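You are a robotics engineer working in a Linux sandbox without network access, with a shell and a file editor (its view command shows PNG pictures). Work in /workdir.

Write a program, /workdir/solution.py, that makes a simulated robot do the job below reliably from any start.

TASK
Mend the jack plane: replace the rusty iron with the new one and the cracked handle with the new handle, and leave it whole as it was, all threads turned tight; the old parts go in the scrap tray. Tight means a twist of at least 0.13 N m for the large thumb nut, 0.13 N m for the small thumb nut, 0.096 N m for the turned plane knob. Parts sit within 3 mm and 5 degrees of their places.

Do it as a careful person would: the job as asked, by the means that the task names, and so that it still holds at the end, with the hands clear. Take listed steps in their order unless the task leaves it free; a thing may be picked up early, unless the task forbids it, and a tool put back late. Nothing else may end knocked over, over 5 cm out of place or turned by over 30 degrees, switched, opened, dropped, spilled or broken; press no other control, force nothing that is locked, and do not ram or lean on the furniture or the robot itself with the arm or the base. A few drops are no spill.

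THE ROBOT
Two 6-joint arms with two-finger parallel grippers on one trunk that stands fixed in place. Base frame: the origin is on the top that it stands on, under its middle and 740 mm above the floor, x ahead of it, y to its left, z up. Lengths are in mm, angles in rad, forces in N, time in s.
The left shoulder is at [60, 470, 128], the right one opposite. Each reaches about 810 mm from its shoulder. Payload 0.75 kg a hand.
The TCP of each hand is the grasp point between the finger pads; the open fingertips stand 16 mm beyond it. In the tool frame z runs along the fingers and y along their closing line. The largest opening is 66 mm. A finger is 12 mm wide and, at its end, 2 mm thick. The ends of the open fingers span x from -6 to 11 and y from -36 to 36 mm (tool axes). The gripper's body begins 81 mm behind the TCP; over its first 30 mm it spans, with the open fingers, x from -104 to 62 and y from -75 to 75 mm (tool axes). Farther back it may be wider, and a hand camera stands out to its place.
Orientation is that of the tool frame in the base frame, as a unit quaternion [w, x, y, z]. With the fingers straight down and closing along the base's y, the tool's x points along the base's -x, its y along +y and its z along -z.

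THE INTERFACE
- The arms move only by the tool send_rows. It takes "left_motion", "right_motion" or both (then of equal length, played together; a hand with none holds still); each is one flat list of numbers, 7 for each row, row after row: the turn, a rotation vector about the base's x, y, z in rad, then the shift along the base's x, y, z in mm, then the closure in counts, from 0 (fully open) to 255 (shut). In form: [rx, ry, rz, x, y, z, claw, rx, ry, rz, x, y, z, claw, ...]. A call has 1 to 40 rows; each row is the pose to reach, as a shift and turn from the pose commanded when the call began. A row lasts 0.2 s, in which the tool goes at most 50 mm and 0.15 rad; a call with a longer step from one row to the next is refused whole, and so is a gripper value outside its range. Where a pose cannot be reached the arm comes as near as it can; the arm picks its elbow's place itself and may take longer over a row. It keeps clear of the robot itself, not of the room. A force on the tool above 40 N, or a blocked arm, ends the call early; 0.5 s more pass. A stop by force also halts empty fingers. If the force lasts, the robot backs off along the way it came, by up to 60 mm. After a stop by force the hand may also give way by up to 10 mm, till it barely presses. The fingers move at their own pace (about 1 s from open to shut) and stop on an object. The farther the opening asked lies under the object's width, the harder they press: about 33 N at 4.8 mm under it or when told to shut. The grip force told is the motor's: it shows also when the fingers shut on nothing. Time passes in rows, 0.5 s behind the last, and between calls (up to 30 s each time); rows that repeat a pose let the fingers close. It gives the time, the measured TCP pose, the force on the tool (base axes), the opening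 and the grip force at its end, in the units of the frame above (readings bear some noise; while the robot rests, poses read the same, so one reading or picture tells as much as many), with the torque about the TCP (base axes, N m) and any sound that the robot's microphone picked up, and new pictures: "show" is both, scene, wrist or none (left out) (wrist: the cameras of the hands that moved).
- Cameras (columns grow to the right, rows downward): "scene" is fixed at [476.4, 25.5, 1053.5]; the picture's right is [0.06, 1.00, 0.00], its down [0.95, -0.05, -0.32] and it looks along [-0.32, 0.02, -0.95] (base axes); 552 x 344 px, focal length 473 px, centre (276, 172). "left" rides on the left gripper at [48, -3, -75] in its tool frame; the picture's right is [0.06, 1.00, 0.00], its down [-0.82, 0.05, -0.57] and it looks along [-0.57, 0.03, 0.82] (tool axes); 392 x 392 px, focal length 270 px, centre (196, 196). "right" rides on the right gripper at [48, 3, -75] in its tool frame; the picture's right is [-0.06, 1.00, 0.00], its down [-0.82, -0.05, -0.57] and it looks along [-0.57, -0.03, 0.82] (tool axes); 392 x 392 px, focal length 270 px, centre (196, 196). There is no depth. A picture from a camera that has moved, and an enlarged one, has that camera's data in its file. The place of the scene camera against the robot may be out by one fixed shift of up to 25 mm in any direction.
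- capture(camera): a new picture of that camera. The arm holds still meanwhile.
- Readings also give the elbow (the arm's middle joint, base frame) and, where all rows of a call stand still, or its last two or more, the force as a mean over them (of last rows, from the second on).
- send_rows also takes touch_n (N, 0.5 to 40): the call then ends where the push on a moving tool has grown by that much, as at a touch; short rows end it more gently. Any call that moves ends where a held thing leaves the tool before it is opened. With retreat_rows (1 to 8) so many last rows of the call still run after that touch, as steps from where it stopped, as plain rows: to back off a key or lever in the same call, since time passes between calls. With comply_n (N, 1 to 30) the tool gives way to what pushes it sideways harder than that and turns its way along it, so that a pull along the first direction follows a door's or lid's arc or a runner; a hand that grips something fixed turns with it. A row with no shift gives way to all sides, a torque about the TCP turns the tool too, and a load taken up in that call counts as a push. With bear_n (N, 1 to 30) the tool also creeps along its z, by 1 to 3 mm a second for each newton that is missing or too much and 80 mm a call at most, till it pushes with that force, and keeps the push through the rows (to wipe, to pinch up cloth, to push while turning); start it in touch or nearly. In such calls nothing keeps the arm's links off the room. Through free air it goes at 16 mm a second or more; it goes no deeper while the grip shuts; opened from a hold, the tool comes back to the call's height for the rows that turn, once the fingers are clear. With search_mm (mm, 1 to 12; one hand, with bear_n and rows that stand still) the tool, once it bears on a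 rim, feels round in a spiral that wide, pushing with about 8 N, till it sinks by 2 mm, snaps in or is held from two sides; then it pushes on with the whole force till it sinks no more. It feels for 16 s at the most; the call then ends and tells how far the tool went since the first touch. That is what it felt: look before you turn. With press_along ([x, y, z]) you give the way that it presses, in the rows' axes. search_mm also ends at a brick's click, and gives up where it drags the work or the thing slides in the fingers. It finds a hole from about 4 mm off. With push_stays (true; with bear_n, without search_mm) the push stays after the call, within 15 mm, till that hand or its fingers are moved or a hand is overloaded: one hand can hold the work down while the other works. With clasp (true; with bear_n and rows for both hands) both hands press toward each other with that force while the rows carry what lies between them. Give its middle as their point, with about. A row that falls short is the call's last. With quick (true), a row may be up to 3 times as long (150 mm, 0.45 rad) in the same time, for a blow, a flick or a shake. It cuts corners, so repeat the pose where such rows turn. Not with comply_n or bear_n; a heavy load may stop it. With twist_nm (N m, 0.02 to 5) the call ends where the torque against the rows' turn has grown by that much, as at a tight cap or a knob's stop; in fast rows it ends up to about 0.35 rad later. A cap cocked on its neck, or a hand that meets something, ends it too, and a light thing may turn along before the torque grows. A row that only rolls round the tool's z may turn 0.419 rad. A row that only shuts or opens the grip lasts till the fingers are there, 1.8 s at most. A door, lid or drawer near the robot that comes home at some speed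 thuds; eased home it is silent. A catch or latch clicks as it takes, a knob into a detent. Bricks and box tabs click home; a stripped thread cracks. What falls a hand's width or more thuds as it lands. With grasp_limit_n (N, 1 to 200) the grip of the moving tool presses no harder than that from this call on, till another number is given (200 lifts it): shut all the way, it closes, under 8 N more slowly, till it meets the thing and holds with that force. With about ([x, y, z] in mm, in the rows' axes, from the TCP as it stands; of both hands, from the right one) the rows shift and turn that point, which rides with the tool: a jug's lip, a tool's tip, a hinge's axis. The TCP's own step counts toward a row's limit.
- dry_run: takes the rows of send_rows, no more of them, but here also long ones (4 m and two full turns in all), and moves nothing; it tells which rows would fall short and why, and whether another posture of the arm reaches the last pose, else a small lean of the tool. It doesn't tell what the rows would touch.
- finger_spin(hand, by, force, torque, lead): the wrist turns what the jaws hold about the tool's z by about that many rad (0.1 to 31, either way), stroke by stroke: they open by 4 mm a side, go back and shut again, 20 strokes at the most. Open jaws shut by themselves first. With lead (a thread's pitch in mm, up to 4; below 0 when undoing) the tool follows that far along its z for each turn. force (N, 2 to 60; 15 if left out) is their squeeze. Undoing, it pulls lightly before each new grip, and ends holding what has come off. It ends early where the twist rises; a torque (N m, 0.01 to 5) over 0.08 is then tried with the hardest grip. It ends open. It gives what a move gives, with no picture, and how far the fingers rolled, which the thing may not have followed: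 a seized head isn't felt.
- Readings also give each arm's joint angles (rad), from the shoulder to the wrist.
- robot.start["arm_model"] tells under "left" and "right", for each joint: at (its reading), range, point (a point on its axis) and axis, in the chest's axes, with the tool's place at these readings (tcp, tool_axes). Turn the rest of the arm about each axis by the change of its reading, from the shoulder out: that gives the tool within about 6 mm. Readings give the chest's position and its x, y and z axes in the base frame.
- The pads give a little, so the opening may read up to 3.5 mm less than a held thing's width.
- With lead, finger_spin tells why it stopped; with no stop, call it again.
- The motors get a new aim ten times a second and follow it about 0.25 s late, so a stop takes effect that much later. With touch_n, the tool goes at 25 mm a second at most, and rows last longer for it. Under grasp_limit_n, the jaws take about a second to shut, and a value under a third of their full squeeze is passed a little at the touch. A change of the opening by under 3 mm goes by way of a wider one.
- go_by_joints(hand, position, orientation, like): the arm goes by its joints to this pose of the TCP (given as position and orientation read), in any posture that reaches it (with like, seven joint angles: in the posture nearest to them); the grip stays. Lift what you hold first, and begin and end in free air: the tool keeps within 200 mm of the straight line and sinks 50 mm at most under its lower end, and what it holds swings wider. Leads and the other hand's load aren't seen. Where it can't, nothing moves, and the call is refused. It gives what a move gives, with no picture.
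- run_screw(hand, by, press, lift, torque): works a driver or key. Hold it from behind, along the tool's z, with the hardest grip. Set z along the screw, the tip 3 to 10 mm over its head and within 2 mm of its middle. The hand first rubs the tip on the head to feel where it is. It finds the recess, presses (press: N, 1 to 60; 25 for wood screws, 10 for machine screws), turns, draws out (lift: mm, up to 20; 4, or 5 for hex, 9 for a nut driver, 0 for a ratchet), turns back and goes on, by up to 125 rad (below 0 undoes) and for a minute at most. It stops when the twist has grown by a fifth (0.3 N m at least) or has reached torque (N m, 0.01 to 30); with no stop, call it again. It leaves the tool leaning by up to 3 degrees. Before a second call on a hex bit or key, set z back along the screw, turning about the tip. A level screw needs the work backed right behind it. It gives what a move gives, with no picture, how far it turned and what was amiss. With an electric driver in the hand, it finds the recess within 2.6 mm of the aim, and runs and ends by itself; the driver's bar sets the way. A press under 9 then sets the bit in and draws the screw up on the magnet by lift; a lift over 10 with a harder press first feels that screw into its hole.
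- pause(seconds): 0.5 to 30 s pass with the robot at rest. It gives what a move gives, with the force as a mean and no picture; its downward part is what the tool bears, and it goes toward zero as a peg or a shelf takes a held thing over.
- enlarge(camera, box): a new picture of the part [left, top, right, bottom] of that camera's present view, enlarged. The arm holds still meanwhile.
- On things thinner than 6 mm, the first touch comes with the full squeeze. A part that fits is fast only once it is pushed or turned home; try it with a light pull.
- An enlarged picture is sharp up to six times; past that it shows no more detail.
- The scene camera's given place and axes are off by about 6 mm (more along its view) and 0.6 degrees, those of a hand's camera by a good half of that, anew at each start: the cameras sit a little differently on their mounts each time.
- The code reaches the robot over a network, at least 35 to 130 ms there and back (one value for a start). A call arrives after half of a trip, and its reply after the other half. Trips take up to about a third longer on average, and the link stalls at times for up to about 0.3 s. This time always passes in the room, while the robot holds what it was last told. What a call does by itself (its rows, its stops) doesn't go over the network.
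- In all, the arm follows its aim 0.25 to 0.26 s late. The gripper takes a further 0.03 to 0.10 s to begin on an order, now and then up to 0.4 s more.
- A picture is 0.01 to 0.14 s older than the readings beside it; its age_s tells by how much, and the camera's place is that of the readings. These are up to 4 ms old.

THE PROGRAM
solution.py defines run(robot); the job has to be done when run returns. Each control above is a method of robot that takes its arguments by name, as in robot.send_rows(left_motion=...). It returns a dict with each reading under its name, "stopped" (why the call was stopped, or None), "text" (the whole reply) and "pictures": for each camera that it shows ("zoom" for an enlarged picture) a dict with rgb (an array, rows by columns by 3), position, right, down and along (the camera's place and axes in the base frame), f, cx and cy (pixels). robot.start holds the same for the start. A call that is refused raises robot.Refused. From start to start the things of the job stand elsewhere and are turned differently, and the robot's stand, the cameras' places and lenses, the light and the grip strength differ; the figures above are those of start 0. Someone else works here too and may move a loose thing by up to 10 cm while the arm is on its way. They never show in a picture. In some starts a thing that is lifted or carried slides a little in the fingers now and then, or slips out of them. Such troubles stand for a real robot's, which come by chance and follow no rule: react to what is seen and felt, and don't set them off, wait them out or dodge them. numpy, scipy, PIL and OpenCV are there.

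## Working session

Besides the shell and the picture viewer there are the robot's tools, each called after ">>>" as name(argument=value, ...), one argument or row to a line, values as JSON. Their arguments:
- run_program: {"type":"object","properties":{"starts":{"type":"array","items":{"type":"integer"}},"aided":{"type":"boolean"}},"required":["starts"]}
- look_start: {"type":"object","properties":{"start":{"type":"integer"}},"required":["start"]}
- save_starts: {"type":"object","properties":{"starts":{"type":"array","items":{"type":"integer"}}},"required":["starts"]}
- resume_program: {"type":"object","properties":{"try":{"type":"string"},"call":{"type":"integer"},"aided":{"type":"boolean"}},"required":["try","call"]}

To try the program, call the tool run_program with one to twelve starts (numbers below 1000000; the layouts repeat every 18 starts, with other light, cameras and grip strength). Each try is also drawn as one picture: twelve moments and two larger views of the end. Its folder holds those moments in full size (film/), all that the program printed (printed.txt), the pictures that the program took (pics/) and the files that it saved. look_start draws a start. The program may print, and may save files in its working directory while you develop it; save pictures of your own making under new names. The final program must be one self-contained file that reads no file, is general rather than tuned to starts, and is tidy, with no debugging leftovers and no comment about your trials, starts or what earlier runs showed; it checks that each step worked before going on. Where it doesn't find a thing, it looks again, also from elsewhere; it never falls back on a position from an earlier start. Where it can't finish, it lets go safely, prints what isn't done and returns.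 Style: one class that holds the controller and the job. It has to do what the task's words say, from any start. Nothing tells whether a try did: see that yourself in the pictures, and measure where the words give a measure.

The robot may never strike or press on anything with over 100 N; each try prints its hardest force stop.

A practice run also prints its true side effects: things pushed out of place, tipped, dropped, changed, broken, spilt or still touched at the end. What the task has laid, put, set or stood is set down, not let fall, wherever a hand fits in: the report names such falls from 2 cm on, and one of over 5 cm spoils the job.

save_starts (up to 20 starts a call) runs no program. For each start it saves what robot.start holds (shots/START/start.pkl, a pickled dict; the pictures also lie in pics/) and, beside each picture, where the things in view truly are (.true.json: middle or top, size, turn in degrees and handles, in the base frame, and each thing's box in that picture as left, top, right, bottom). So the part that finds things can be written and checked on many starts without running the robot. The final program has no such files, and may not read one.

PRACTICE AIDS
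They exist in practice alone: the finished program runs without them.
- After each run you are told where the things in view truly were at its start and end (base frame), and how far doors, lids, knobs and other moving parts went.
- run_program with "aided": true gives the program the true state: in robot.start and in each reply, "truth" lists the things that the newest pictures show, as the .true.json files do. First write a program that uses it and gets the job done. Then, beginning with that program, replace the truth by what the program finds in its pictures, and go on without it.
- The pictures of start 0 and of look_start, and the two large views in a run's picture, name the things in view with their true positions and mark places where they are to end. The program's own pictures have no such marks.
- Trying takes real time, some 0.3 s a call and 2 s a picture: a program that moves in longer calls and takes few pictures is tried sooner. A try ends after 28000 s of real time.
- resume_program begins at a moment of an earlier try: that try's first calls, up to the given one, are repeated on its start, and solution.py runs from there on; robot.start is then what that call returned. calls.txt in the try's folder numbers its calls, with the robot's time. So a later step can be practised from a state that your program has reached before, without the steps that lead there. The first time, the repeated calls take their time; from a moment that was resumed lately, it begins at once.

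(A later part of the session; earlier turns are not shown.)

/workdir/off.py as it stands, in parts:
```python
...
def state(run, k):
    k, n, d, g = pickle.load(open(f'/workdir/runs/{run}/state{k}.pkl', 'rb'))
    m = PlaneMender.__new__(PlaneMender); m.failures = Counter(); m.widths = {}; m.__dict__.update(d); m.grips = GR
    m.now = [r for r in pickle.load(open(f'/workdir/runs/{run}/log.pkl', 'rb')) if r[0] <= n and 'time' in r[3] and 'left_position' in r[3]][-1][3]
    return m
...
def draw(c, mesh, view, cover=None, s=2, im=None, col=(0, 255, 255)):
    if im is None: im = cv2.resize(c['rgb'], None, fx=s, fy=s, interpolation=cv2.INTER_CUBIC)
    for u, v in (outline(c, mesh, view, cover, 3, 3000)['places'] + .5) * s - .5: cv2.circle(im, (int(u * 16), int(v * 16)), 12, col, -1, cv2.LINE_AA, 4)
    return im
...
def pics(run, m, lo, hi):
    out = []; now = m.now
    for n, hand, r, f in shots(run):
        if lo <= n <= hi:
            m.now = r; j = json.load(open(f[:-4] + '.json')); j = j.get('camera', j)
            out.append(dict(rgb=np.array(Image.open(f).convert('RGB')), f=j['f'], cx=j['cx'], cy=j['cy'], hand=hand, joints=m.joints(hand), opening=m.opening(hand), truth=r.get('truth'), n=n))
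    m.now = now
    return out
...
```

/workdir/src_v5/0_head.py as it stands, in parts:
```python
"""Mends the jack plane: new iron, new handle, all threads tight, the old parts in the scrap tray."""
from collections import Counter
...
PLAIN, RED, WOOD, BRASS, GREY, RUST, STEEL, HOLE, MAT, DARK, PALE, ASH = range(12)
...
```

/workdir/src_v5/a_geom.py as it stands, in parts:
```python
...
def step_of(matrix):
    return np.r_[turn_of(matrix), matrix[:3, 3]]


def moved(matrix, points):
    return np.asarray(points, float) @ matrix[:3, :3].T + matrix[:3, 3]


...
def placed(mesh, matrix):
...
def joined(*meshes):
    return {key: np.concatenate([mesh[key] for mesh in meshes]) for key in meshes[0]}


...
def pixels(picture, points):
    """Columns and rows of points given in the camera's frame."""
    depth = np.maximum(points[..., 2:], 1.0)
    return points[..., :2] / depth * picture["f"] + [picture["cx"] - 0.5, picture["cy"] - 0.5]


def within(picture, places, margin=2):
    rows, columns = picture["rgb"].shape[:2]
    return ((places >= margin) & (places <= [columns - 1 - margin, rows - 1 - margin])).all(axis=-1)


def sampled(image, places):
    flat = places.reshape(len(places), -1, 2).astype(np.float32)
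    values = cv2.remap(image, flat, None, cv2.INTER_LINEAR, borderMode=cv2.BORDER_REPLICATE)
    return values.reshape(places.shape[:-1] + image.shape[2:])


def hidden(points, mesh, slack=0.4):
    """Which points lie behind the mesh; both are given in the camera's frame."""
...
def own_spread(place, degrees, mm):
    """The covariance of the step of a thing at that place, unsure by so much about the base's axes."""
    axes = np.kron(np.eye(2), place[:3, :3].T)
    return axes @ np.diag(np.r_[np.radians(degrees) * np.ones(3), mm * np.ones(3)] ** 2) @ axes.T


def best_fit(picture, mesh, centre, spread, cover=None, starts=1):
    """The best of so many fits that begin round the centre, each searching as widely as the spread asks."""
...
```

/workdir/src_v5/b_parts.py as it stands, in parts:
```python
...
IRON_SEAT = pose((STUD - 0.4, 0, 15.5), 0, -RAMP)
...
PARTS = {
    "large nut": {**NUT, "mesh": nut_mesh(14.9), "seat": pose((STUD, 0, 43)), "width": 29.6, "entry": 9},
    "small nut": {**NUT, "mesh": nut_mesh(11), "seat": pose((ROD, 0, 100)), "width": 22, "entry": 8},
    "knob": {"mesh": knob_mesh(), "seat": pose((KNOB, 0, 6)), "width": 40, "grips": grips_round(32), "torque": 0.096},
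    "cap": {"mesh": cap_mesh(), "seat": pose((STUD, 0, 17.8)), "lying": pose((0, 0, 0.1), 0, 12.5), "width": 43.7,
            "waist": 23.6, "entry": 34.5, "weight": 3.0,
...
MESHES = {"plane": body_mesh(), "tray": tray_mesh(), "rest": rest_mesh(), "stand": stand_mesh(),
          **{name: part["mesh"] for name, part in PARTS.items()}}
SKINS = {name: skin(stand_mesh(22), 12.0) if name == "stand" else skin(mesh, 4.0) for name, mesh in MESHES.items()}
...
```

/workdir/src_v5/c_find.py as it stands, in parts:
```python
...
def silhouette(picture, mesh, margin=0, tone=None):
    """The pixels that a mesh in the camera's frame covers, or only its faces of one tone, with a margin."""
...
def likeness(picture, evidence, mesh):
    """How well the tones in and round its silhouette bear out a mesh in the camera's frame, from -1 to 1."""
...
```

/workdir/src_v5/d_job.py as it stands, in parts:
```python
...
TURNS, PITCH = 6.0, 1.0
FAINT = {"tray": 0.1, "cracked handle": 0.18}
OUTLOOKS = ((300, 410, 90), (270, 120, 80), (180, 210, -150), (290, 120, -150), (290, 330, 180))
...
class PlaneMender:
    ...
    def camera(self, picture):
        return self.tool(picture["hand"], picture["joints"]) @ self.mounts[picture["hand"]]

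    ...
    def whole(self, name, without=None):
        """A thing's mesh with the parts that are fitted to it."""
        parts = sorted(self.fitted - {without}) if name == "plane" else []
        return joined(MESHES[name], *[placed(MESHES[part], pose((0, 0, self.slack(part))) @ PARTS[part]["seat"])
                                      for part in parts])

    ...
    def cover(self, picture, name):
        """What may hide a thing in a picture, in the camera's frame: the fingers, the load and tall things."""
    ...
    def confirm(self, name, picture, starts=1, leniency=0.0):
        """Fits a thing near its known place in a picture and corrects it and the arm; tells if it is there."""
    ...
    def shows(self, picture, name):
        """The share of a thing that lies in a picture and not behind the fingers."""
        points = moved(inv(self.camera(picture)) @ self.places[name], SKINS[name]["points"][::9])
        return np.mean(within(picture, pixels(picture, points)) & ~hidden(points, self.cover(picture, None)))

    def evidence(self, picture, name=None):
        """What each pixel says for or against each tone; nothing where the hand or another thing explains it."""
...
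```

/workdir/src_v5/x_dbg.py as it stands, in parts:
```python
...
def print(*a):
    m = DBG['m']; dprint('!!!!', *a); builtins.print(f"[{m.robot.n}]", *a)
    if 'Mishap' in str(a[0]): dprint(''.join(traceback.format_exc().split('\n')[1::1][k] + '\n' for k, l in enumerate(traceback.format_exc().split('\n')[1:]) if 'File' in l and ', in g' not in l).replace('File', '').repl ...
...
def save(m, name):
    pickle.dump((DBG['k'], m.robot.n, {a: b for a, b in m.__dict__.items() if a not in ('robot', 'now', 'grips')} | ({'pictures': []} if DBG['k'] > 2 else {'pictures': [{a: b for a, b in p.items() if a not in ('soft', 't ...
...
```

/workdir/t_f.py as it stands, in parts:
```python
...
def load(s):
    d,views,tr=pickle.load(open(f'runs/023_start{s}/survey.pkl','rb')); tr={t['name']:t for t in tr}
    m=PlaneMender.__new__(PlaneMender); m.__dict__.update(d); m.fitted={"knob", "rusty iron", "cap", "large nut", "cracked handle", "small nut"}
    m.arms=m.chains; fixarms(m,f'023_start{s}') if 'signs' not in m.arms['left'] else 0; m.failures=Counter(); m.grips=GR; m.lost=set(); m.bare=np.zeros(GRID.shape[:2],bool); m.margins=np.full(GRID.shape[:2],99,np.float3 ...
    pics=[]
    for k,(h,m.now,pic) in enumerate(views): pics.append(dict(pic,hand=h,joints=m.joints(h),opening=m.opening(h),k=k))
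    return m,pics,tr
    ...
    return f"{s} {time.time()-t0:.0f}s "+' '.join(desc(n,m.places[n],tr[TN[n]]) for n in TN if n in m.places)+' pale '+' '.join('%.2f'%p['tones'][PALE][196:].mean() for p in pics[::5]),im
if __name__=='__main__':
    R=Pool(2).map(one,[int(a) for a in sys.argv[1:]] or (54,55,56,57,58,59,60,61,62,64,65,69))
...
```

```bash
cd /workdir && cat > t_s.py <<'EOF'
from off import *
run = '048_start238'
m = state(run, '10r499'); name = 'cracked handle'
m.held = {}
m.places[name] = m.places['plane'] @ PARTS[name]['seat']
ims = []
for p in pics(run, m, 488, 512):
    place = m.places['plane'] @ PARTS[name]['seat']; camera = m.camera(p); ev = m.evidence(p, name)
    view, share, _ = best_fit(p, MESHES[name], inv(camera) @ place, own_spread(place, 7, 5), m.cover(p, name), 6)
    print(p['n'], 'share %.2f like %.2f' % (share, likeness(p, ev, placed(MESHES[name], view))), step_of(inv(place) @ camera @ view))
    ims.append(np.vstack([draw(p, MESHES[name], view, s=1), np.repeat(np.uint8(127 + 127 * ev[ASH].astype(float))[..., None], 3, 2), np.repeat(np.uint8(127 + 127 * ev[GREY].astype(float))[..., None], 3, 2)]))
Image.fromarray(np.hstack(ims[-4:])).resize((1176, 882)).save('m.png')
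EOF
python3 t_s.py
```

```text
489 share 0.78 like 0.18 [-0.   -0.01 -0.02  0.04 -0.6  -0.22]
491 share 0.74 like 0.21 [-0.   -0.01 -0.01  0.1  -0.14  2.33]
493 share 0.88 like 0.28 [ 0.   -0.   -0.    0.03  0.05 -1.24]
505 share 0.89 like 0.22 [ 0.   -0.    0.    1.47  1.53 -1.22]
507 share 0.86 like 0.33 [-0.   -0.    0.    1.09  0.74 -0.05]
509 share 0.92 like 0.16 [-0.   -0.01 -0.01  1.64  0.59  1.01]
511 share 0.88 like 0.23 [-0.    0.    0.01  0.73  0.22 -0.71]
```

View /workdir/m.png

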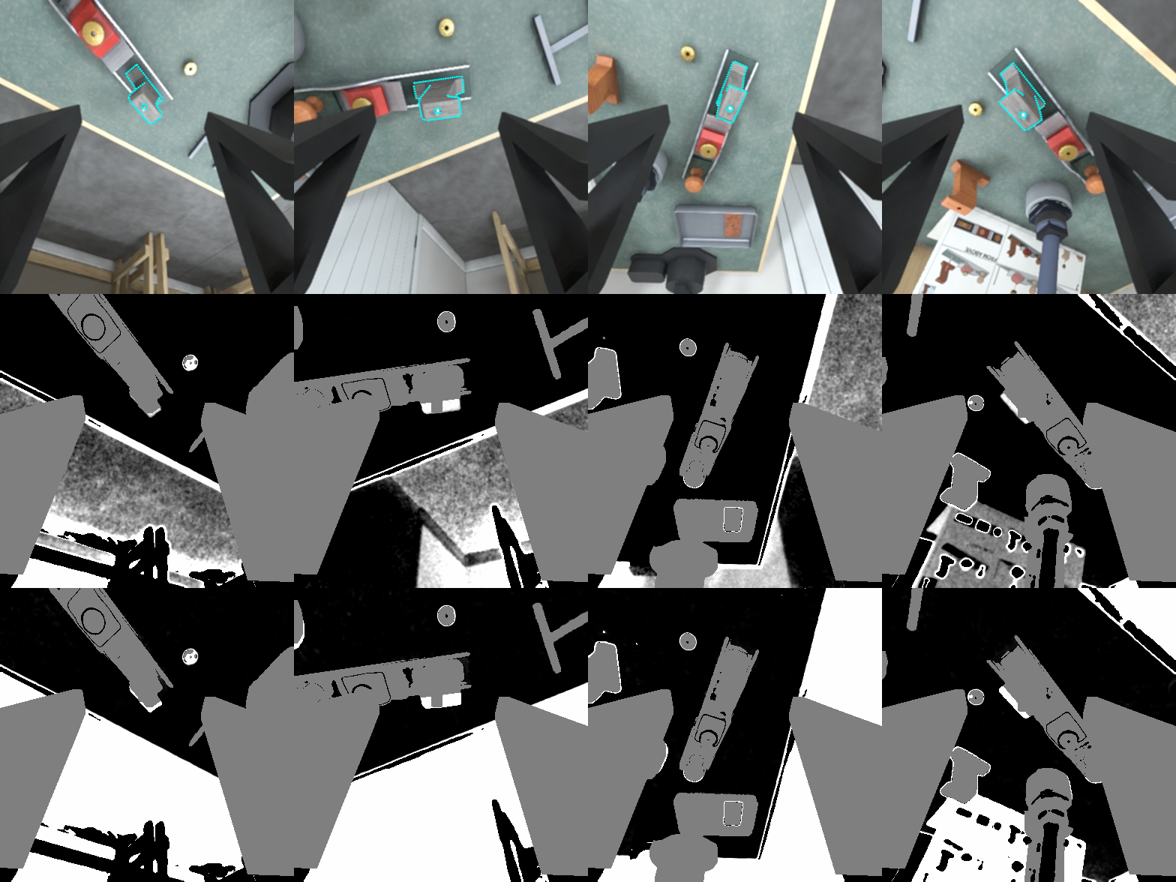

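```bash
cd /workdir && ./build.sh >/dev/null && cat src/x_back.py && sed -n 150,330p src/e_work.py
```

```text
def _drop(m, hand, why):
    name = m.held[hand][0]
    if (name, why) in DBG.setdefault('drops', []): return
    DBG['drops'].append((name, why))
    origin = forward(m.arms[hand], m.aims[hand])[0]; w = 255 * (1 - (m.opening(hand) + 8) / 66)
    m.now = m.robot.send_rows(**{hand + '_motion': np.ravel([np.r_[np.zeros(6), w]] * 3).tolist()})
    m.rise(hand, 30)
    m.send(hand, [m.aims[hand]])
    raise RuntimeError(f"INJECTED drop of {name} at {why}")
_rise, _thread = PlaneMender.rise, PlaneMender.thread
def rise(m, hand, height):
    if hand in m.held and height == 12 and not DBG.get('in'):
        DBG['in'] = 1
        try: _drop(m, hand, 'tug')
        finally: DBG['in'] = 0
    return _rise(m, hand, height)
def thread(m, hand, name, depth, attempt, **o):
    if name in m.turns and (name, 'thread') not in DBG.get('drops', []):
        m.glide(hand, m.over_seat(hand, name, PARTS[name]['entry'] + 2), 8); m.settle(hand, m.over_seat(hand, name, PARTS[name]['entry'] + 2), 0.6); _drop(m, hand, 'thread')
    return _thread(m, hand, name, depth, attempt, **o)
PlaneMender.rise, PlaneMender.thread = rise, thread
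def exp(m):
    for step, name in [(m.survey, None), (m.stand_up, "new handle"), (m.locate, "new iron"), (m.set_aside, "small nut"), (m.screw_on, "small nut"), (m.set_aside, "large nut"), (m.screw_on, "large nut"), (m.withdraw, None)]:
        if not m.attempt(step, name): print('GAVE UP', name); break
            points = self.obstacles()
            for tool in [tool for tool in sides if self.strain(hand, tool, opening, points, 0) < 2][:1]:
                self.travel(hand, tool)
                self.look(hand, thing)
        self.travel(hand, self.place_of(name) @ grip @ pose((0, 0, -70)))
        self.look(hand, thing)
        self.glide(hand, self.place_of(name) @ grip @ pose((0, 0, -35)))
        self.settle(hand, self.place_of(name) @ grip @ pose((0, 0, -35)), 2)
        self.look(hand, thing)
        self.glide(hand, self.place_of(name) @ grip, 10)
        self.look(hand, thing)
        self.settle(hand, self.place_of(name) @ grip)

    def close(self, hand, name, width, force=200):
        self.set_opening(hand, 0, grasp_limit_n=force)
        if abs(self.opening(hand) - width + 1.5) > 3:
            raise RuntimeError(f"the fingers missed the {name}")
        self.widths[hand] = self.opening(hand)

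    def take(self, hand, name, place):
        """Notes that the hand holds the part, which is at that place."""
        self.held[hand] = name, inv(squared(name, inv(place) @ self.tool(hand)))
        self.fitted.discard(name)
        self.places.pop(name, None)

    def lose(self, hand):
        """Notes that the load has to be looked for under the hand."""
        name = self.held[hand][0]
        place = self.place_of(name) if self.on_bolt(name) else levelled(name, self.place_of(name))
        del self.held[hand]
        self.assume(name, place, 8, 15)
        self.lost.add(name)

    def rise(self, hand, height):
        self.glide(hand, pose((0, 0, height)) @ self.tool(hand), 10)

    def pull(self, hand, goal, **options):
        """Takes the load up to the goal; tells, by the lag and the force, whether it came freely."""
        self.glide(hand, goal, 7, **options)
        return 1.5 * (goal - self.tool(hand))[2, 3] - self.now[hand + "_contact_force"][2] < 14

    def lift(self, hand):
        """Lifts the load along its bolt or away from what is near, by stages so that one that sticks is felt."""
        load, tool, points = self.held[hand], self.tool(hand), self.obstacles()

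        def room(way):
            tools = [pose(share * way) @ tool for share in (0.4, 1)]
            if self.solve(hand, tools[1]) is None:
                return -np.inf
            return sum(min(self.clearance(tool, self.opening(hand), points, load), 10) for tool in tools)

        if self.on_bolt(load[0]):
            way = np.array([0, 0, max(PARTS[load[0]]["entry"] + 15 - self.height(load[0]), 16)])
        else:
            ways = [moved(pose(yaw=yaw), (aside, 0, 40)) for aside in (0, 15) for yaw in range(0, 360, 45)]
            way = max(ways, key=lambda way: room(way) - norm(way[:2]) / 5)
        for share in np.linspace(16 / way[2], 1, 1 + int(way[2] / 14)):
            if self.line(hand, self.joints(hand), pose(share * way) @ tool, 5) is None:
                return
            if not self.pull(hand, pose(share * way) @ tool):
                self.glide(hand, tool, 6)
                self.lose(hand)
                raise RuntimeError(f"the {load[0]} sticks")

    def centre(self, hand, name, force=200):
        """Shuts the fingers on a loose nut, which slides into the middle between them."""
        self.close(hand, name, PARTS[name]["width"], force)
        tool = self.tool(hand)
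        self.places[name] = pose(-tool[:3, 1] * (inv(tool) @ self.places[name])[1, 3]) @ self.places[name]

    def grip_nut(self, hand, name, grip):
        """Grips a loose nut crosswise first, where there is room, so that it ends on the wrist's axis."""
        opening, points, tool = span(name, grip) + GAPE, self.obstacles([name]), self.place_of(name) @ grip
        angle = self.reach(hand, tool)[5]
        turns = [turn for turn in (90, -90, 60, -60) if abs(angle - np.radians(turn)) < 2.9 and all(
            self.strain(hand, tool @ pose(yaw=yaw), opening, points, 0) < 3 for yaw in (turn / 2, turn))]
        self.approach(hand, name, grip @ pose(yaw=turns[0] if turns else 0))
        if turns:
            self.centre(hand, name, 16)
            self.set_opening(hand, opening)
            self.roll(hand, angle)
        self.centre(hand, name)

    def pick(self, hand, name, grip):
        if hand in self.held:
            return
        self.failures[name, hand, grip.tobytes()] += 1
        if name in self.turns and tilt(grip) > 170 and tilt(self.place_of(name)) < 30:
            self.grip_nut(hand, name, grip)
        else:
            self.approach(hand, name, grip)
            self.close(hand, name, span(name, grip))
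        self.take(hand, name, self.place_of(name))
        self.lift(hand)
        self.inspect(self.photo(hand))
        self.failures[name, hand, grip.tobytes()] -= 1

    def draw_back(self, hand, distance):
        """Takes the open fingers back along themselves, or else straight up."""
        tool = self.tool(hand)
        for goal in (tool @ pose((0, 0, -distance)), tool @ pose((0, 0, -25)), pose((0, 0, 30)) @ tool):
            if path := self.line(hand, self.joints(hand), goal, 9.6):
                return self.play(hand, path, 12)

    def let_go(self, hand):
        del self.held[hand]
        self.set_opening(hand, self.widths[hand] + GAPE)
        self.draw_back(hand, 45)

    def put(self, hand, target, support=None):
        """Sets the load down on the bench, or on a support whose place is checked first."""
        name = self.held[hand][0]
        self.travel(hand, pose((0, 0, 45)) @ landing(name, target, inv(self.held[hand][1])))
        if support:
            on_support = inv(self.places[support]) @ target
            self.look(hand, support)
            target = self.places[support] @ on_support
        else:
            self.inspect(self.photo(hand))
        tool = landing(name, target, inv(self.held[hand][1]))
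        self.glide(hand, pose((0, 0, 10)) @ tool, 10)
        self.settle(hand, pose((0, 0, 10)) @ tool, 1.5)
        for height in (6, 2.5, -0.5, -3.5):
            self.glide(hand, pose((0, 0, height)) @ tool, 4, relax=False)
            if self.now[hand + "_contact_force"][2] > 5:
                break
        self.ease(hand)
        shift = (self.place_of(name) - target)[:2, 3]
        self.assume(name, pose((*shift, 0)) @ target, (0.2, 0.2, 3), (2, 2, 0.3))
        self.let_go(hand)
        self.look(hand, name)

    def move(self, name, targets, worst=np.inf, onward=None, support=None):
        """Takes a part to one of the targets; tells whether there was a way to."""
        choice = self.plan(name, targets, worst, onward)
        if choice is not None:
            hand, grip, target = choice
            self.pick(hand, name, grip)
            self.put(hand, target, support)
        return choice is not None

    def turn_over(self, name, near):
        """Sets a part down so that the next move can bring it nearer to the right way up; tells if there was a way."""
        rests = resting(name)

        def onward(place, better):
            spots = [pose((*place[:2, 3], 0), yaw) for yaw in range(0, 360, 45)]
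            return any(self.plan(name, [(spot @ rest, 60) for spot in spots], place=place) for rest in better)

        return any(self.move(name, self.spots(name, near, rests[k]), onward=partial(onward, better=rests[:k]))
                   for k in range(1, len(rests)))

    def lay_out(self, name, near, onward=None):
        """Sets a part the right way up on its rest or near a point, if possible where the work can go on from."""
        if self.move(name, self.rest_spots(name)):
            return
        for _ in range(4):
            spots = self.spots(name, near, PARTS[name]["lying"])
            checks = (onward, None) if onward else (None,)
            if any(self.move(name, spots, worst, check) for check in checks for worst in (3, np.inf)):
                return
            if not self.turn_over(name, near):
                break
        raise RuntimeError(f"there is no way to set the {name} down")

    def fetch(self, name, seats):
        """Takes a part in a grip that serves for one of these poses on its seat; gives the hand."""
        targets = [(seat, max(PARTS[name]["entry"] + 35, 71)) for seat in seats]
        choice = self.plan(name, targets, 2)
        if choice is None:
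            self.lay_out(name, (self.place_of(name) + seats[0])[:2, 3] / 2,
                         lambda place: self.plan(name, targets, 3, place=place))
            choice = self.plan(name, targets, 3)
        if choice is None:
            raise RuntimeError(f"there is no way to bring the {name} to its seat")
        self.pick(choice[0], name, choice[1])
        return choice[0]

    def over_seat(self, hand, name, height, aside=(0, 0), yaw=0.0):
        """The tool's pose that holds the load so high over its seat; a nut keeps the turn that it has."""
        seat, grip = self.places["plane"] @ pose((*aside, height)) @ PARTS[name]["seat"], self.held[hand][1]
```

```bash
cd /workdir && sed -n 504,640p src/e_work.py; sed -n 20,140p src/b_parts.py
```

```text
    def fit(self, name):
        """Puts an iron, the cap or a handle over its bolt and down on its seat."""
        if name in self.fitted:
            return
        entry, hand = PARTS[name]["entry"], self.fetch(name, [self.places["plane"] @ PARTS[name]["seat"]])
        self.travel(hand, self.over_seat(hand, name, entry + 20))
        self.look(hand, "plane")
        for attempt in range(9):
            self.thread(hand, name, 5, attempt)
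            if self.lower(hand, name, entry - 9, 3) < 3.7:
                break
        else:
            raise RuntimeError(f"the {name} does not go over its bolt")
        for height in (*np.arange(entry - 17, 20, -25), 14, 6):
            self.jiggle(hand, name, height, 6, 3)
            self.settle(hand, self.over_seat(hand, name, height), 0.5, self.held[hand][1][:3, 3], 3)
        self.jiggle(hand, name, -2, 3, 4)
        self.fitted.add(name)
        self.let_go(hand)
        self.verify(hand, name)

    def screw_on(self, name):
        """Runs a nut or the knob home and turns it tight."""
        if name in self.fitted and name != "knob" and abs(self.turns[name]) > 2.5:
            self.unscrew(name)
        if name in self.fitted:
            hand, low, high = self.wrist_for(name)
            self.approach(hand, name, self.round_grip(hand, name, high, self.slack(name)))
        else:
            hand, low, high = self.start_nut(name)
        home = self.turns[name] == 0
        while not (home and self.tighten(hand, name, min(high, (low + high) / 2 + 0.25))):
            if self.turns[name] < -4:
                raise RuntimeError(f"the {name} does not run home")
            self.regrip(hand, name, high, 16)
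            home = not self.roll(hand, low, 0.3 if self.turns[name] > 1.5 else 0.15, twist_nm=0.09)
            self.turns[name] -= (high - self.joints(hand)[5]) / (2 * np.pi)
        if self.turns[name] > 2.5:
            raise RuntimeError(f"the {name} jams on its bolt")
        self.turns[name] = 0.0
        if name != "knob":
            self.verify(hand, name)

    # ----------------------------------------------------------------------- the whole
    def back_off(self):
        """Gets the working hand clear after a mishap."""
        hand = self.busy
        if hand in self.held and not self.holds(hand):
            self.lose(hand)
        if hand not in self.held and self.claws[hand] == 255:
            self.set_opening(hand, self.opening(hand) + GAPE)
        if self.adrift[hand]:
            self.anchor(hand)
        if hand in self.held:
            self.lift(hand)
        elif self.clearance(self.tool(hand), self.opening(hand), self.obstacles()) < 25:
            self.draw_back(hand, 55)

    def recover(self, name, tries):
        """Finds again what has been lost; if nothing has, starts afresh with the part that was being worked on."""
        if self.busy:
            self.back_off()
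        if name and not self.lost:
            if self.held:
                self.lay_out(name, self.place_of(name)[:2, 3])
            if tries > 1 and name in self.fitted - {"knob"}:
                self.assume(name, self.place_of(name), 3, 3)
            self.lost = {"plane", name} - self.fitted
        if name and tries > 1:
            self.lost.add("plane")
        if "new iron" in self.lost and "rest" in self.places:
            self.lost.add("rest")
        for thing in sorted(self.lost, key=("plane", "tray", *PARTS, "rest").index):
            self.search(thing)

    def attempt(self, step, name):
        """Does a step, and after a mishap recovers and tries again; tells whether it got done."""
        for tries in range(7):
            try:
                if tries:
                    self.recover(name, tries)
                step(name) if name else step()
                return True
            except (RuntimeError, ValueError, LookupError, self.robot.Refused) as mishap:
                print(f"Mishap: {mishap}.")
        return False

    def unload(self):
        """Sets down at a free spot what a hand still holds."""
        for hand, (name, _) in list(self.held.items()):
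            for rest in resting(name):
                if self.on_bolt(name) or self.move(name, self.spots(name, self.tool(hand)[:2, 3], rest)):
                    break

    def withdraw(self):
        """Lowers a load that has found no spot till it rests, lets go of it, and takes the hands away from the work."""
        for hand in list(self.held):
            while self.now[hand + "_contact_force"][2] < 6 and self.tool(hand)[2, 3] > FINGERTIP:
                self.rise(hand, -8)
            self.let_go(hand)
        if self.busy:
            self.park(self.busy)

    def mend(self):
        """Does the job. The large nut is tightened once more at the end, since what it clamps may have settled."""
        steps = [(self.survey, None), (self.stand_up, "new handle"), (self.locate, "new iron"),
                 (self.set_aside, "large nut"), (self.set_aside, "cap"), (self.scrap, "rusty iron"),
                 (self.fit, "new iron"), (self.fit, "cap"), (self.screw_on, "large nut"),
                 (self.set_aside, "small nut"), (self.scrap, "cracked handle"), (self.fit, "new handle"),
                 (self.screw_on, "small nut"), (self.screw_on, "knob"), (self.screw_on, "large nut")]
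        while steps and self.attempt(*steps[0]):
            del steps[0]
        for step in (self.unload, self.withdraw):
            self.lost.clear()
            self.attempt(step, None)
        undone = ", ".join(f"{step.__name__.replace('_', ' ')} {name or 'the bench'}" for step, name in steps)
        print(f"Not done: {undone}." if undone else "The plane is mended.")


def run(robot):
    PlaneMender(robot).mend()
    return lathe([(14, 0), (13.9, 3), (10.1, 10), (9.3, 14), (11, 20), (18.7, 32), (20.15, 38), (17.5, 46),
                  (10.7, 50), (5, 51)], WOOD, 32)


def iron_mesh(tone):
    blade = prism([(-60, -2), (60, -2), (60, 2), (-51, 2), (-60, -1.7)], -23.7, 23.7, tone)
    return joined(blade, mark(circle(4, 2.05), UP, HOLE), mark([(-51, -23.7, 2.02), (-51, 23.7, 2.02)], UP, PLAIN))


def cap_mesh():
    mesh = prism([(-42.7, -9.6), (29.7, 6.5), (30.1, 16.8), (17.9, 24.2), (-14.5, 24.4), (-29.9, 11.3),
                  (-42.8, -6.3)], -21.85, 21.85, RED)
    mesh["sharp"][:] = True
    return joined(mesh, mark(circle(4, 24.5), UP, HOLE),
                  placed(mark(circle(4, -0.2), DOWN, HOLE), pose(pitch=-12.5)))


def nut_mesh(radius):
    return joined(lathe([(COLLAR / 2, 0), (COLLAR / 2, 4.2)], BRASS),
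                  lathe([(radius, 4.2), (radius, 12.6), (radius - 0.7, 13.5)], BRASS),
                  mark(circle(radius - 0.5, 13.4), UP, HOLE), mark(circle(3.1, 13.55), UP, HOLE),
                  mark(circle(3.1, -0.05), DOWN, HOLE))


def handle_mesh(tone):
    profile = [(-39.4, 0), (39, 0), (40.1, 8), (28.5, 15.8), (14.5, 71.4), (15.8, 79.6), (28.1, 87.2), (29.1, 93.4),
               (-17.2, 94.1), (-23.2, 85.8), (-21.9, 68.4), (-11.7, 25.7), (-19.5, 15.1), (-39, 11.6)]
    return joined(prism(profile, -11.9, 11.9, tone, 1.1), mark(circle(4, 94), UP, HOLE))


def rest_mesh():
    """The new iron's rest: two rails and a low bar between them."""
    rails = [block((x - 4, x + 4), (-55, 55), (0, 12), GREY) for x in (-35, 35)]
    return joined(*rails, block((-31, 31), (-7, 7), (0, 4), GREY))


def tray_mesh():
    walls = [block((-85, 85), (y - 1.5, y + 1.5), (4, 28), GREY) for y in (-108.5, 108.5)]
    walls += [block((x - 1.5, x + 1.5), (-107, 107), (4, 28), GREY) for x in (-83.5, 83.5)]
    return joined(block((-85, 85), (-110, 110), (0, 4), GREY), *walls)


def stand_mesh(margin=0):
    """The robot's trunk and the feet of its arms, with the margin that the controller keeps round these."""
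    trunk = loft([circle(radius, z) + (x, 0, 0) for radius, x, z in
                  ((46 + 0.7 * margin, 0, 0), (46 + 0.7 * margin, 0, 45), (40, 0, 55), (40, 0, 100), (26, -4, 101),
                   (26, -105, 500))], DARK)
    foot = lathe([(105 + margin, 0), (105 + margin, 22 + 2.3 * margin), (65 + margin, 23 + 2.3 * margin),
                  (65 + margin, 90 + margin), (50, 170)], DARK)
    return joined(trunk, placed(foot, pose((60, 470, 0))), placed(foot, pose((60, -470, 0))))


def finger_mesh(opening):
    sections = ((15.2, 8.4, -1.5, 0, 1.8), (0, 11.4, -6.9, 1.44, 8.6), (-30, 17.4, -17.8, 4.4, 21.8),
                (-50, 21, -25, 6.4, 31))
    return joined(*[loft([[(x, side * (opening / 2 + y), z) for x, y in ((near, inner), (far, inner), (far, outer),
                                                                          (near, outer))]
                          for z, near, far, inner, outer in sections], DARK, 179) for side in (1, -1)])


def gripping(shift, yaw=0.0, lean=0.0):
    """The tool's pose with its fingertips at a point: straight down, then leant about the closing line."""
    return pose(shift, yaw, lean) @ np.diag([-1.0, 1, -1, 1]) @ pose((0, 0, -FINGERTIP))


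def grips_across(shift, leans):
    """Grips that close along the part's y, with the camera on either side, and what speaks against each."""
    return [(gripping(shift, yaw, lean if yaw == 0 else -lean) @ pose((-PAD_MIDDLE, 0, 0)), cost)
            for lean, cost in leans for yaw in (0, 180)]


def grips_by_waist():
    """Grips that close across a handle's waist, from all sides: with them a handle that lies is stood up."""
    return [(pose((1.5, 0, 45), 0, -13.7) @ gripping((0, 0, slide), yaw, side * lean) @ pose((-PAD_MIDDLE, 0, 4)), 3.0)
            for yaw, side, lean, slide in product((90, -90), (1, -1), (30, 45, 60, 75, 90, 135), (0, 7, -10))]


def grips_round(height, leans=(0,), cost=0.0, step=20):
    """Grips on a round thing's axis from all sides; where they lean, the pads' middle is on it and the tips past it."""
    return [(gripping((0, 0, height), yaw, lean)
             @ pose((-PAD_MIDDLE * (lean % 180 != 0), 0, 6 * np.sin(np.radians(lean)) ** 2)), cost)
            for lean in leans for yaw in range(0, 360, step)]


IRON_SEAT = pose((STUD - 0.4, 0, 15.5), 0, -RAMP)
SLANTS = ((45, 4), (-45, 4), (135, 4), (-135, 4))
NUT = {"lying": pose(), "weight": 0.4, "torque": 0.13,
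       "grips": grips_round(2.5) + grips_round(7, (0, 20, -20), 3.5, 30) + grips_round(11, (180, 160, -160), 4, 30)
       + grips_round(8, (45, -45, 135, -135), 4, 30) + grips_round(8, (90, -90), 4, 180)
       + grips_round(3.5, (180, 165, -165), 6, 30)}
DISC, ON_REST = pose((0, 0, 8.85)), pose((0, -30, 14))
IRON = {"seat": IRON_SEAT, "lying": pose((0, 0, 2)), "width": 47.4, "entry": 39.5, "weight": 1.74,
        "grips": grips_across((47.5, 0, -6), ((0, 0), (-12, 0.3))) + grips_across((47.5, 0, -1.2), ((0, 2),))
        + grips_across((0, 0, -6), ((0, 3), (15, 3.2), (-15, 3.2)))
        + [grip for x, lean in product((0, -20, 20, -45, -54, 54), (0, 25, -25))
           for grip in grips_across((x, 0, -1.2), ((lean, 4 + abs(x) / 40 + abs(lean) / 20),))]}
HANDLE = {"seat": pose((ROD, 0, 6)), "lying": pose(), "width": 23.8, "waist": 40.3, "entry": 102, "weight": 0.7,
          "grips": grips_across((0, 0, 66), ((0, 0), (20, 0.6), (-20, 0.6))) + grips_by_waist()
          + [grip for z, lean in product((25, 45, 70), (35, 50, 65, 90, 120))
             for grip in grips_across((0, 0, z), ((lean, 4), (-lean, 4)))]}
PARTS = {
    "large nut": {**NUT, "mesh": nut_mesh(14.9), "seat": pose((STUD, 0, 43)), "width": 29.6, "entry": 9},
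    "small nut": {**NUT, "mesh": nut_mesh(11), "seat": pose((ROD, 0, 100)), "width": 22, "entry": 8},
    "knob": {"mesh": knob_mesh(), "seat": pose((KNOB, 0, 6)), "width": 40, "grips": grips_round(32), "torque": 0.096},
    "cap": {"mesh": cap_mesh(), "seat": pose((STUD, 0, 17.8)), "lying": pose((0, 0, 0.1), 0, 12.5), "width": 43.7,
            "waist": 23.6, "entry": 34.5, "weight": 3.0,
            "grips": grips_across((-2, 0, 11), ((0, 0), (20, 3), (-20, 3), (160, 4), (-160, 4), *SLANTS))
            + [grip for x, z in ((-2, 16), (-20, 8), (15, 13)) for grip in grips_across((x, 0, z), ((0, 3.5), *SLANTS))]
            + [(pose((5, 0, 12.5), 0, -6, roll) @ gripping((0, 0, 6), yaw, lean) @ pose((-PAD_MIDDLE, 0, 0)), 4)
               for roll, yaw, lean in product((90, -90), (0, 180), (0, 35, -35, 50, -50))]},
    "rusty iron": {**IRON, "mesh": iron_mesh(RUST)},
    "new iron": {**IRON, "mesh": iron_mesh(STEEL)},
    "cracked handle": {**HANDLE, "mesh": handle_mesh(ASH)},
    "new handle": {**HANDLE, "mesh": handle_mesh(WOOD)},
}
MESHES = {"plane": body_mesh(), "tray": tray_mesh(), "rest": rest_mesh(), "stand": stand_mesh(),
          **{name: part["mesh"] for name, part in PARTS.items()}}
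SKINS = {name: skin(stand_mesh(22), 12.0) if name == "stand" else skin(mesh, 4.0) for name, mesh in MESHES.items()}
FOOTPRINTS = {name: SKINS[name]["points"][::len(SKINS[name]["points"]) // 60] for name in PARTS}
```

```bash
cd /workdir && cat > t_s.py <<'EOF'
from off import *
import sys
from multiprocessing import Pool
def calls(run, k): return pickle.load(open(f'runs/{run}/state{k}.pkl', 'rb'))[1]
def one(run):
    out = []
    for name, k, kstate in (('cracked handle', 10, 10), ('cracked handle', 11, 11), ('new iron', 5, 6), ('new iron', 6, 6), ('new iron', 6, 7), ('new iron', 7, 7)):
        try: m = state(run, kstate); P = pics(run, m, calls(run, k), calls(run, k + 1))
        except Exception as e: continue
        m.held = {}; m.fitted.discard(name); m.places.pop(name, None)
        for p in P:
            T = {t['name']: t for t in p['truth'] or [] if 'centre' in t}
            if 'jack plane' not in T or p['opening'] < 30 or (40 < p['opening'] < 48): continue
            seat = m.places['plane'] @ PARTS[name]['seat']; m.places[name] = seat
            if m.shows(p, name) < 0.6 or not m.confirm('plane', p, 6, 0.1): continue
            seat = m.places[name] = m.places['plane'] @ PARTS[name]['seat']
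            mid = moved(seat, SKINS[name]['points'].mean(0))
            on = [n for n, t in T.items() if name.split()[1] in n and 'rest' not in n and norm(np.subtract(t['centre'], mid)) < 14]
            if on and on[0] != name: continue
            if (name, k, kstate) == ('new iron', 6, 6) and on or (name, k, kstate) == ('new iron', 6, 7) and not on: continue
            camera = m.camera(p); ev = m.evidence(p, name)
            view, share, _ = best_fit(p, MESHES[name], inv(camera) @ seat, own_spread(seat, 7, 5), m.cover(p, name), 6)
            tone = SKINS[name]['paint'][0]; inside = silhouette(p, placed(MESHES[name], view)) & ~silhouette(p, m.cover(p, None), 2)
            plane = inv(camera) @ m.places['plane']
            cover = joined(m.cover(p, None), placed(m.whole("plane", name), plane))
            g = best_fit(p, MESHES[name], plane @ PARTS[name]["seat"], np.diag(np.r_[np.radians([2, 2, 3]), 1, 1, 3] ** 2), cover, 6)[1]
            out.append((name, bool(on), run, p['n'], round(camera[2, 3]), round(share, 2), round(g, 2), round(float(likeness(p, ev, placed(MESHES[name], view))), 2), round(float(p['tones'][tone][inside].astype(float).mean()), 2)))
    return out
if __name__ == '__main__':
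    runs = [r.split('/')[1] for r in sorted(glob.glob('runs/04[58]_start*'))]
    R = sum(Pool(3).map(one, runs), [])
    pickle.dump(R, open('/tmp/seat.pkl', 'wb'))
    for key in sorted({r[:2] for r in R}):
        a = np.array([r[4:] for r in R if r[:2] == key]); print(key, len(a))
        print(np.percentile(a, [0, 10, 50, 90, 100], axis=0).T)
EOF
time python3 t_s.py
```

```text
('cracked handle', False) 10
[[186.   195.   214.5  249.1  295.  ]
 [  0.29   0.34   0.38   0.66   0.71]
 [  0.1    0.11   0.19   0.24   0.26]
 [ -0.2   -0.18  -0.17  -0.12  -0.1 ]
 [  0.     0.01   0.06   0.07   0.08]]
('cracked handle', True) 124
[[138.   167.3  247.   397.   402.  ]
 [  0.69   0.81   0.91   0.98   1.  ]
 [  0.64   0.78   0.9    0.99   1.  ]
 [  0.04   0.1    0.18   0.32   0.53]
 [  0.66   0.77   0.87   0.94   0.95]]
('new iron', False) 63
[[118.   140.   169.   298.8  378.  ]
 [  0.     0.6    0.78   0.86   0.94]
 [  0.     0.52   0.72   0.86   0.94]
 [ -0.01   0.     0.06   0.14   0.2 ]
 [  0.38   0.58   0.8    0.97   0.99]]
('new iron', True) 53
[[ 95.   157.2  164.   170.   172.  ]
 [  0.71   0.77   0.93   0.97   0.98]
 [  0.53   0.58   0.92   0.97   0.98]
 [ -0.28  -0.22   0.08   0.11   0.11]
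 [  0.19   0.28   0.98   0.99   0.99]]
real	3m30.929s
user	6m42.582s
sys	0m3.934s
```

```bash
cd /workdir && sed -n 1,19p src/b_parts.py; cat > t_s2.py <<'EOF'
from off import *
R = pickle.load(open('/tmp/seat.pkl', 'rb'))
rows = []
for on in (False, True):
    c = [r for r in R if r[0] == 'new iron' and r[1] == on and r[4] > 150]
    c = c[::max(1, len(c) // 8)][:8]; ims = []
    for r in c:
        m = state(r[2], 7); m.held = {}; m.fitted.discard('new iron')
        p = pics(r[2], m, r[3], r[3])[0]; m.confirm('plane', p, 6, 0.1)
        seat = m.places['plane'] @ IRON_SEAT
        u, v = np.meshgrid(np.arange(-80, 80, 0.5), np.arange(-37, 37, 0.5))
        px = pixels(p, moved(inv(m.camera(p)) @ seat, np.dstack([u, v, 0 * u + 2]))).astype(np.float32)
        im = cv2.remap(p['rgb'], px[..., 0] - .5, px[..., 1] - .5, cv2.INTER_CUBIC)
        cv2.putText(im, f"{r[2][-3:]} {r[3]} z{r[4]} {r[6]}", (2, 12), 0, .45, (255, 255, 0), 1); ims.append(im)
    rows += [np.hstack(ims[:4]), np.hstack(ims[4:8])]
Image.fromarray(np.vstack(rows)).save('m.png')
EOF
python3 t_s2.py
```

```text
# --------------------------------------------------------------------------- the things (mm)
UP, DOWN = (0, 0, 1), (0, 0, -1)
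STUD, ROD, KNOB, SOLE, RAMP, COLLAR = -16.3, 97.7, -120.3, 5.6, 12.0, 16.2


def body_mesh():
    """The bare plane: its origin is the middle of the sole, and x runs from the toe to the heel."""
    wall = [(-150, 0), (150, 0), (150, 7.6), (13.3, 10.3), (-14.6, 21.1), (-41.1, 26.3), (-60.2, 26.3),
            (-80.6, 22.1), (-105.4, 10.1), (-150, 7.1)]
    return joined(prism(wall, 24.6, 28, STEEL), prism(wall, -28, -24.6, STEEL),
                  block((-150, 150), (-24.6, 24.6), (0, SOLE), PLAIN),
                  prism([(-51, SOLE), (20.3, SOLE), (20.3, 21.3), (-51, 6.2)], -24.5, 24.5, PLAIN),
                  placed(lathe([(3, 12), (3, 50.3), (1.9, 52)], PLAIN, 12, 50), pose((STUD, 0, 0))),
                  placed(lathe([(3, 6), (3, 106.3), (1.9, 108)], PLAIN, 12, 50), pose((ROD, 0, 0))))


def knob_mesh():
```

View /workdir/m.png

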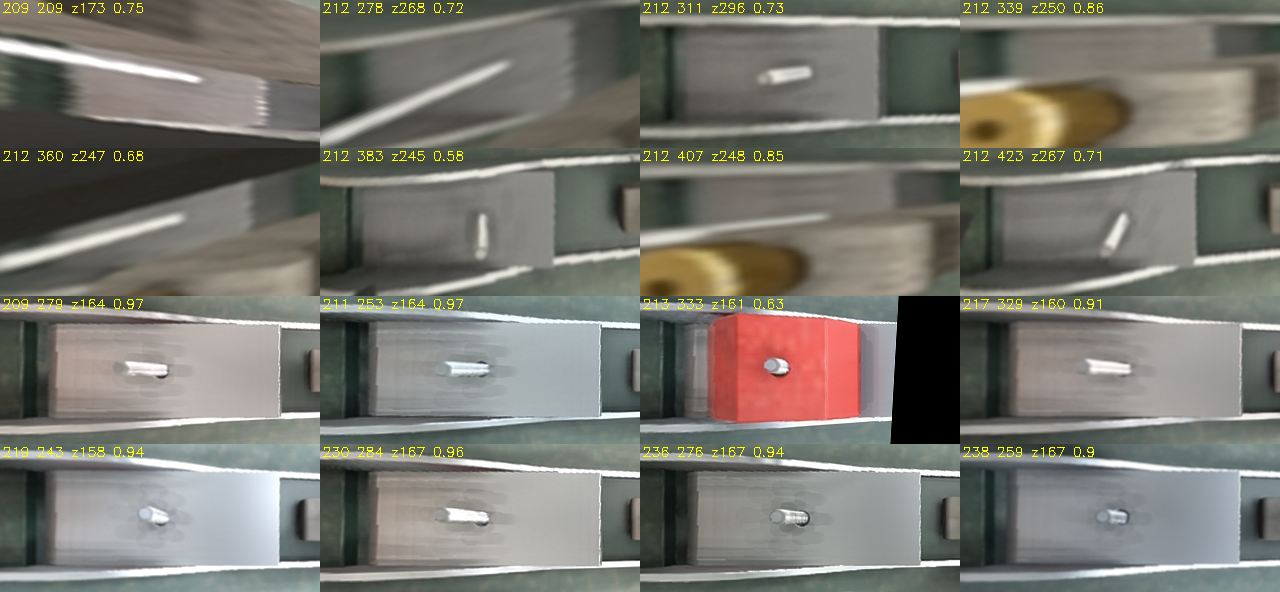

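```bash
cd /workdir && python3 - <<'EOF'
import glob, re, collections
C = collections.Counter(); N = 0
for f in sorted(glob.glob('runs/0[234][0-9]_start*/log.txt')):
    t = open(f).read()
    if 'INJECTED' in t or '==== 12' not in t and '==== 0 ' not in t: continue
    if '==== 0 ' not in t: continue
    N += 1
    L = t.split('\n'); step = ''
    for i, l in enumerate(L):
        if l.startswith('===='): step = ' '.join(l.split(' call')[0].split()[2:])
        if l.startswith('!!!! Mishap') and ('left the tool' in l or 'left the fingers' in l):
            fn = []
            for x in L[i + 1:i + 16]:
                if ', in ' not in x: break
                fn.append(x.split(', in ')[-1])
            fn = [x for x in fn if x not in ('attempt', 'send', 'play', '<genexpr>', 'glide', 'move', 'lay_out', 'scrap', 'set_aside')]
            C[step, ' '.join(fn)] += 1
print(N, 'tries', sum(C.values()), 'slips')
for k, v in sorted(C.items()): print(v, k)
EOF
```

```text
106 tries 31 slips
2 ('again large nut', 'again turn_over pick lift pull')
1 ('again large nut', 'again turn_over put travel')
2 ('fit cap', 'fit travel')
1 ('fit new iron', 'fit travel')
1 ('scrap cracked handle', 'pick lift pull')
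1 ('scrap rusty iron', 'pick lift pull')
2 ('screw_on large nut', 'screw_on start_nut fetch pick lift pull')
2 ('screw_on large nut', 'screw_on start_nut travel')
2 ('screw_on small nut', 'screw_on start_nut fetch pick lift pull')
1 ('screw_on small nut', 'screw_on start_nut travel')
1 ('set_aside cap', 'pick lift')
1 ('set_aside cap', 'pick lift pull')
1 ('set_aside cap', 'put travel')
3 ('set_aside large nut', 'unscrew rise')
4 ('set_aside large nut', 'unscrew roll')
1 ('set_aside small nut', 'unscrew look photo')
1 ('set_aside small nut', 'unscrew rise')
3 ('set_aside small nut', 'unscrew roll')
1 ('stand_up new handle', 'stand_up put travel')
```

```bash
cd /workdir && grep -n "def verify" -A22 src/e_work.py; grep -n "def on_bolt" -A10 src/d_job.py; grep -n "def hidden" -A16 src/a_geom.py; cat > t_s3.py <<'EOF'
from off import *
from multiprocessing import Pool
def calls(run, k): return pickle.load(open(f'runs/{run}/state{k}.pkl', 'rb'))[1]
def overhang(self, picture):
    camera = self.camera(picture); plane = inv(camera) @ self.places["plane"]
    points = moved(plane @ IRON_SEAT, [(x, y, 2) for x in (22, 29, 49, 55) for y in range(-12, 13, 4)])
    spots = pixels(picture, points)
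    cover = joined(self.cover(picture, None), placed(self.whole("plane", "new iron"), plane))
    ok = within(picture, spots) & ~hidden(points, cover)
    shades = np.log(sampled(picture["rgb"].mean(axis=2), spots) + 4).reshape(2, -1)
    d = (inv(self.places["plane"]) @ camera)[:3, 3] - (35, 0, 26)
    return ok.mean(), np.median(shades[1]) - np.median(shades[0]), d[0] / d[2], d[1] / d[2]
def one(run):
    out = []; name = 'new iron'
    try: m = state(run, 7); P = pics(run, m, calls(run, 5), calls(run, 7) + 12)
    except Exception as e: return out
    m.held = {}; m.fitted -= {name, 'cap'}
    for p in P:
        T = {t['name']: t for t in p['truth'] or [] if 'centre' in t}
        if 'jack plane' not in T or p['opening'] < 52: continue
        if overhang(m, p)[0] < 0.9 or not m.confirm('plane', p, 3, 0.1): continue
        mid = (m.places['plane'] @ IRON_SEAT)[:3, 3]
        on = [n for n, t in T.items() if ('iron' in n or 'cap' in n) and 'rest' not in n and norm(np.subtract(t['centre'], mid)) < 25]
        if on not in ([], [name]): continue
        out.append((bool(on), run, p['n'], *np.round(overhang(m, p), 2)))
    return out
if __name__ == '__main__':
    runs = [r.split('/')[1] for r in sorted(glob.glob('runs/04[012358]_start*'))]
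    R = sum(Pool(3).map(one, runs), [])
    pickle.dump(R, open('/tmp/tail.pkl', 'wb'))
    for on in (False, True):
        a = np.array([r[3:] for r in R if r[0] == on]); print(on, len(a)); print(np.percentile(a, [0, 5, 50, 95, 100], axis=0).T)
    print([(r[1][-3:], r[2], *map(float, r[4:])) for r in R if not r[0] and r[4] > -0.35][:30])
EOF
time python3 t_s3.py
```

```text
361:    def verify(self, hand, name):
362-        """Checks that a part sits on its seat, from several sides if one look leaves doubt."""
363-        place = self.gauge(name, self.look(hand, "plane"))
364-        if place is None or not self.seated(name, place, 1.6 if name in self.turns else 1):
365-            self.assume(name, self.place_of(name) if place is None else place, 3, 3)
366-            if not self.study(hand, name):
367-                self.lost.add(name)
368-            if name not in self.fitted or self.slack(name) > 2.5:
369-                raise RuntimeError(f"the {name} does not sit right")
370-
371-    # ----------------------------------------------------------------------- threads
372-    def wrist_for(self, name):
373-        """The hand that works a thread best, and the range of its last joint there."""
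374-        place = self.places["plane"] @ PARTS[name]["seat"]
375-        swings = {hand: self.swing(hand, name) for hand in self.held or HANDS}
376-        hand = max(swings, key=lambda hand: min(np.ptp(swings[hand]), 4) - norm(place[:2, 3] - SHOULDERS[hand]) / 60
377-                   - 99 * (np.ptp(swings[hand]) < 0.75))
378-        if np.ptp(swings[hand]) < 0.75:
379-            raise RuntimeError(f"there is no room to turn the {name}")
380-        return hand, *swings[hand]
381-
382-    def round_grip(self, hand, name, angle, height=0.0):
383-        """The tool's pose on a seated nut or knob, so high over the usual grip, with the last joint at that angle."""
167:def hidden(points, mesh, slack=0.4):
168-    """Which points lie behind the mesh; both are given in the camera's frame."""
169-    corners = mesh["triangles"][(mesh["facing"] * mesh["triangles"][:, 0]).sum(axis=1) < 0]
170-    corners = corners[abs(np.linalg.det(corners)) > 1e-3]
171-    if not len(corners) or not len(points):
172-        return np.zeros(len(points), bool)
173-    weights = np.linalg.inv(corners).astype(np.float32)
174-    a, b, c = (points.astype(np.float32) @ weights[:, :, k].T for k in range(3))
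175-    behind = a + b + c > 1 + slack / np.maximum(points[:, 2:], 1)
176-    return ((a >= 0) & (b >= 0) & (c >= 0) & behind).any(axis=1)
177-
178-
179-def outline(picture, mesh, view, cover=None, spacing=4.0, most=900):
180-    """Points on the edges of the mesh that the picture shows, with the edges' numbers and normals in it."""
181-    seen = placed(mesh, view)
182-    one, two = (seen["one"] * seen["a"]).sum(axis=1) < 0, (seen["two"] * seen["a"]).sum(axis=1) < 0
183-    edges = np.flatnonzero((one != two) | (mesh["sharp"] & one))
False 53
[[ 0.89  0.95  1.    1.    1.  ]
 [-0.74 -0.69 -0.46 -0.02  0.08]
 [-2.44 -0.43  0.23  1.88  2.04]
 [-2.12 -1.65 -0.23  0.36  1.38]]
True 64
[[ 0.89  0.93  1.    1.    1.  ]
 [-0.07 -0.05 -0.    0.29  0.47]
 [-2.41 -1.53 -0.11  0.18  1.62]
 [-0.36 -0.05  0.02  0.98  1.94]]
[('175', 202, -0.14, 1.55, -1.6), ('175', 204, 0.08, 2.04, -2.12), ('177', 330, -0.29, -0.18, 0.34), ('177', 333, -0.31, -0.23, 0.37), ('186', 186, -0.03, 1.96, -1.65), ('188', 212, -0.2, -0.1, 0.38), ('188', 230, -0.15, -0.3, 0.36), ('188', 248, -0.15, -0.3, 0.36), ('188', 292, -0.01, 1.7, -1.34), ('193', 187, -0.08, 1.54, -1.58), ('193', 189, 0.02, 2.0, -2.07), ('204', 197, -0.09, 1.82, -1.59), ('206', 201, -0.04, 1.7, -1.37), ('211', 202, -0.06, 1.58, -1.65), ('212', 278, -0.22, 1.23, -0.62), ('212', 315, -0.27, -0.43, -0.3), ('212', 330, -0.16, 0.43, 1.38), ('212', 383, -0.22, -0.23, -0.4), ('212', 425, -0.28, -0.43, -0.3), ('240', 201, -0.08, 1.83, -1.53)]
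real	1m26.917s
user	2m39.427s
sys	0m11.251s
```

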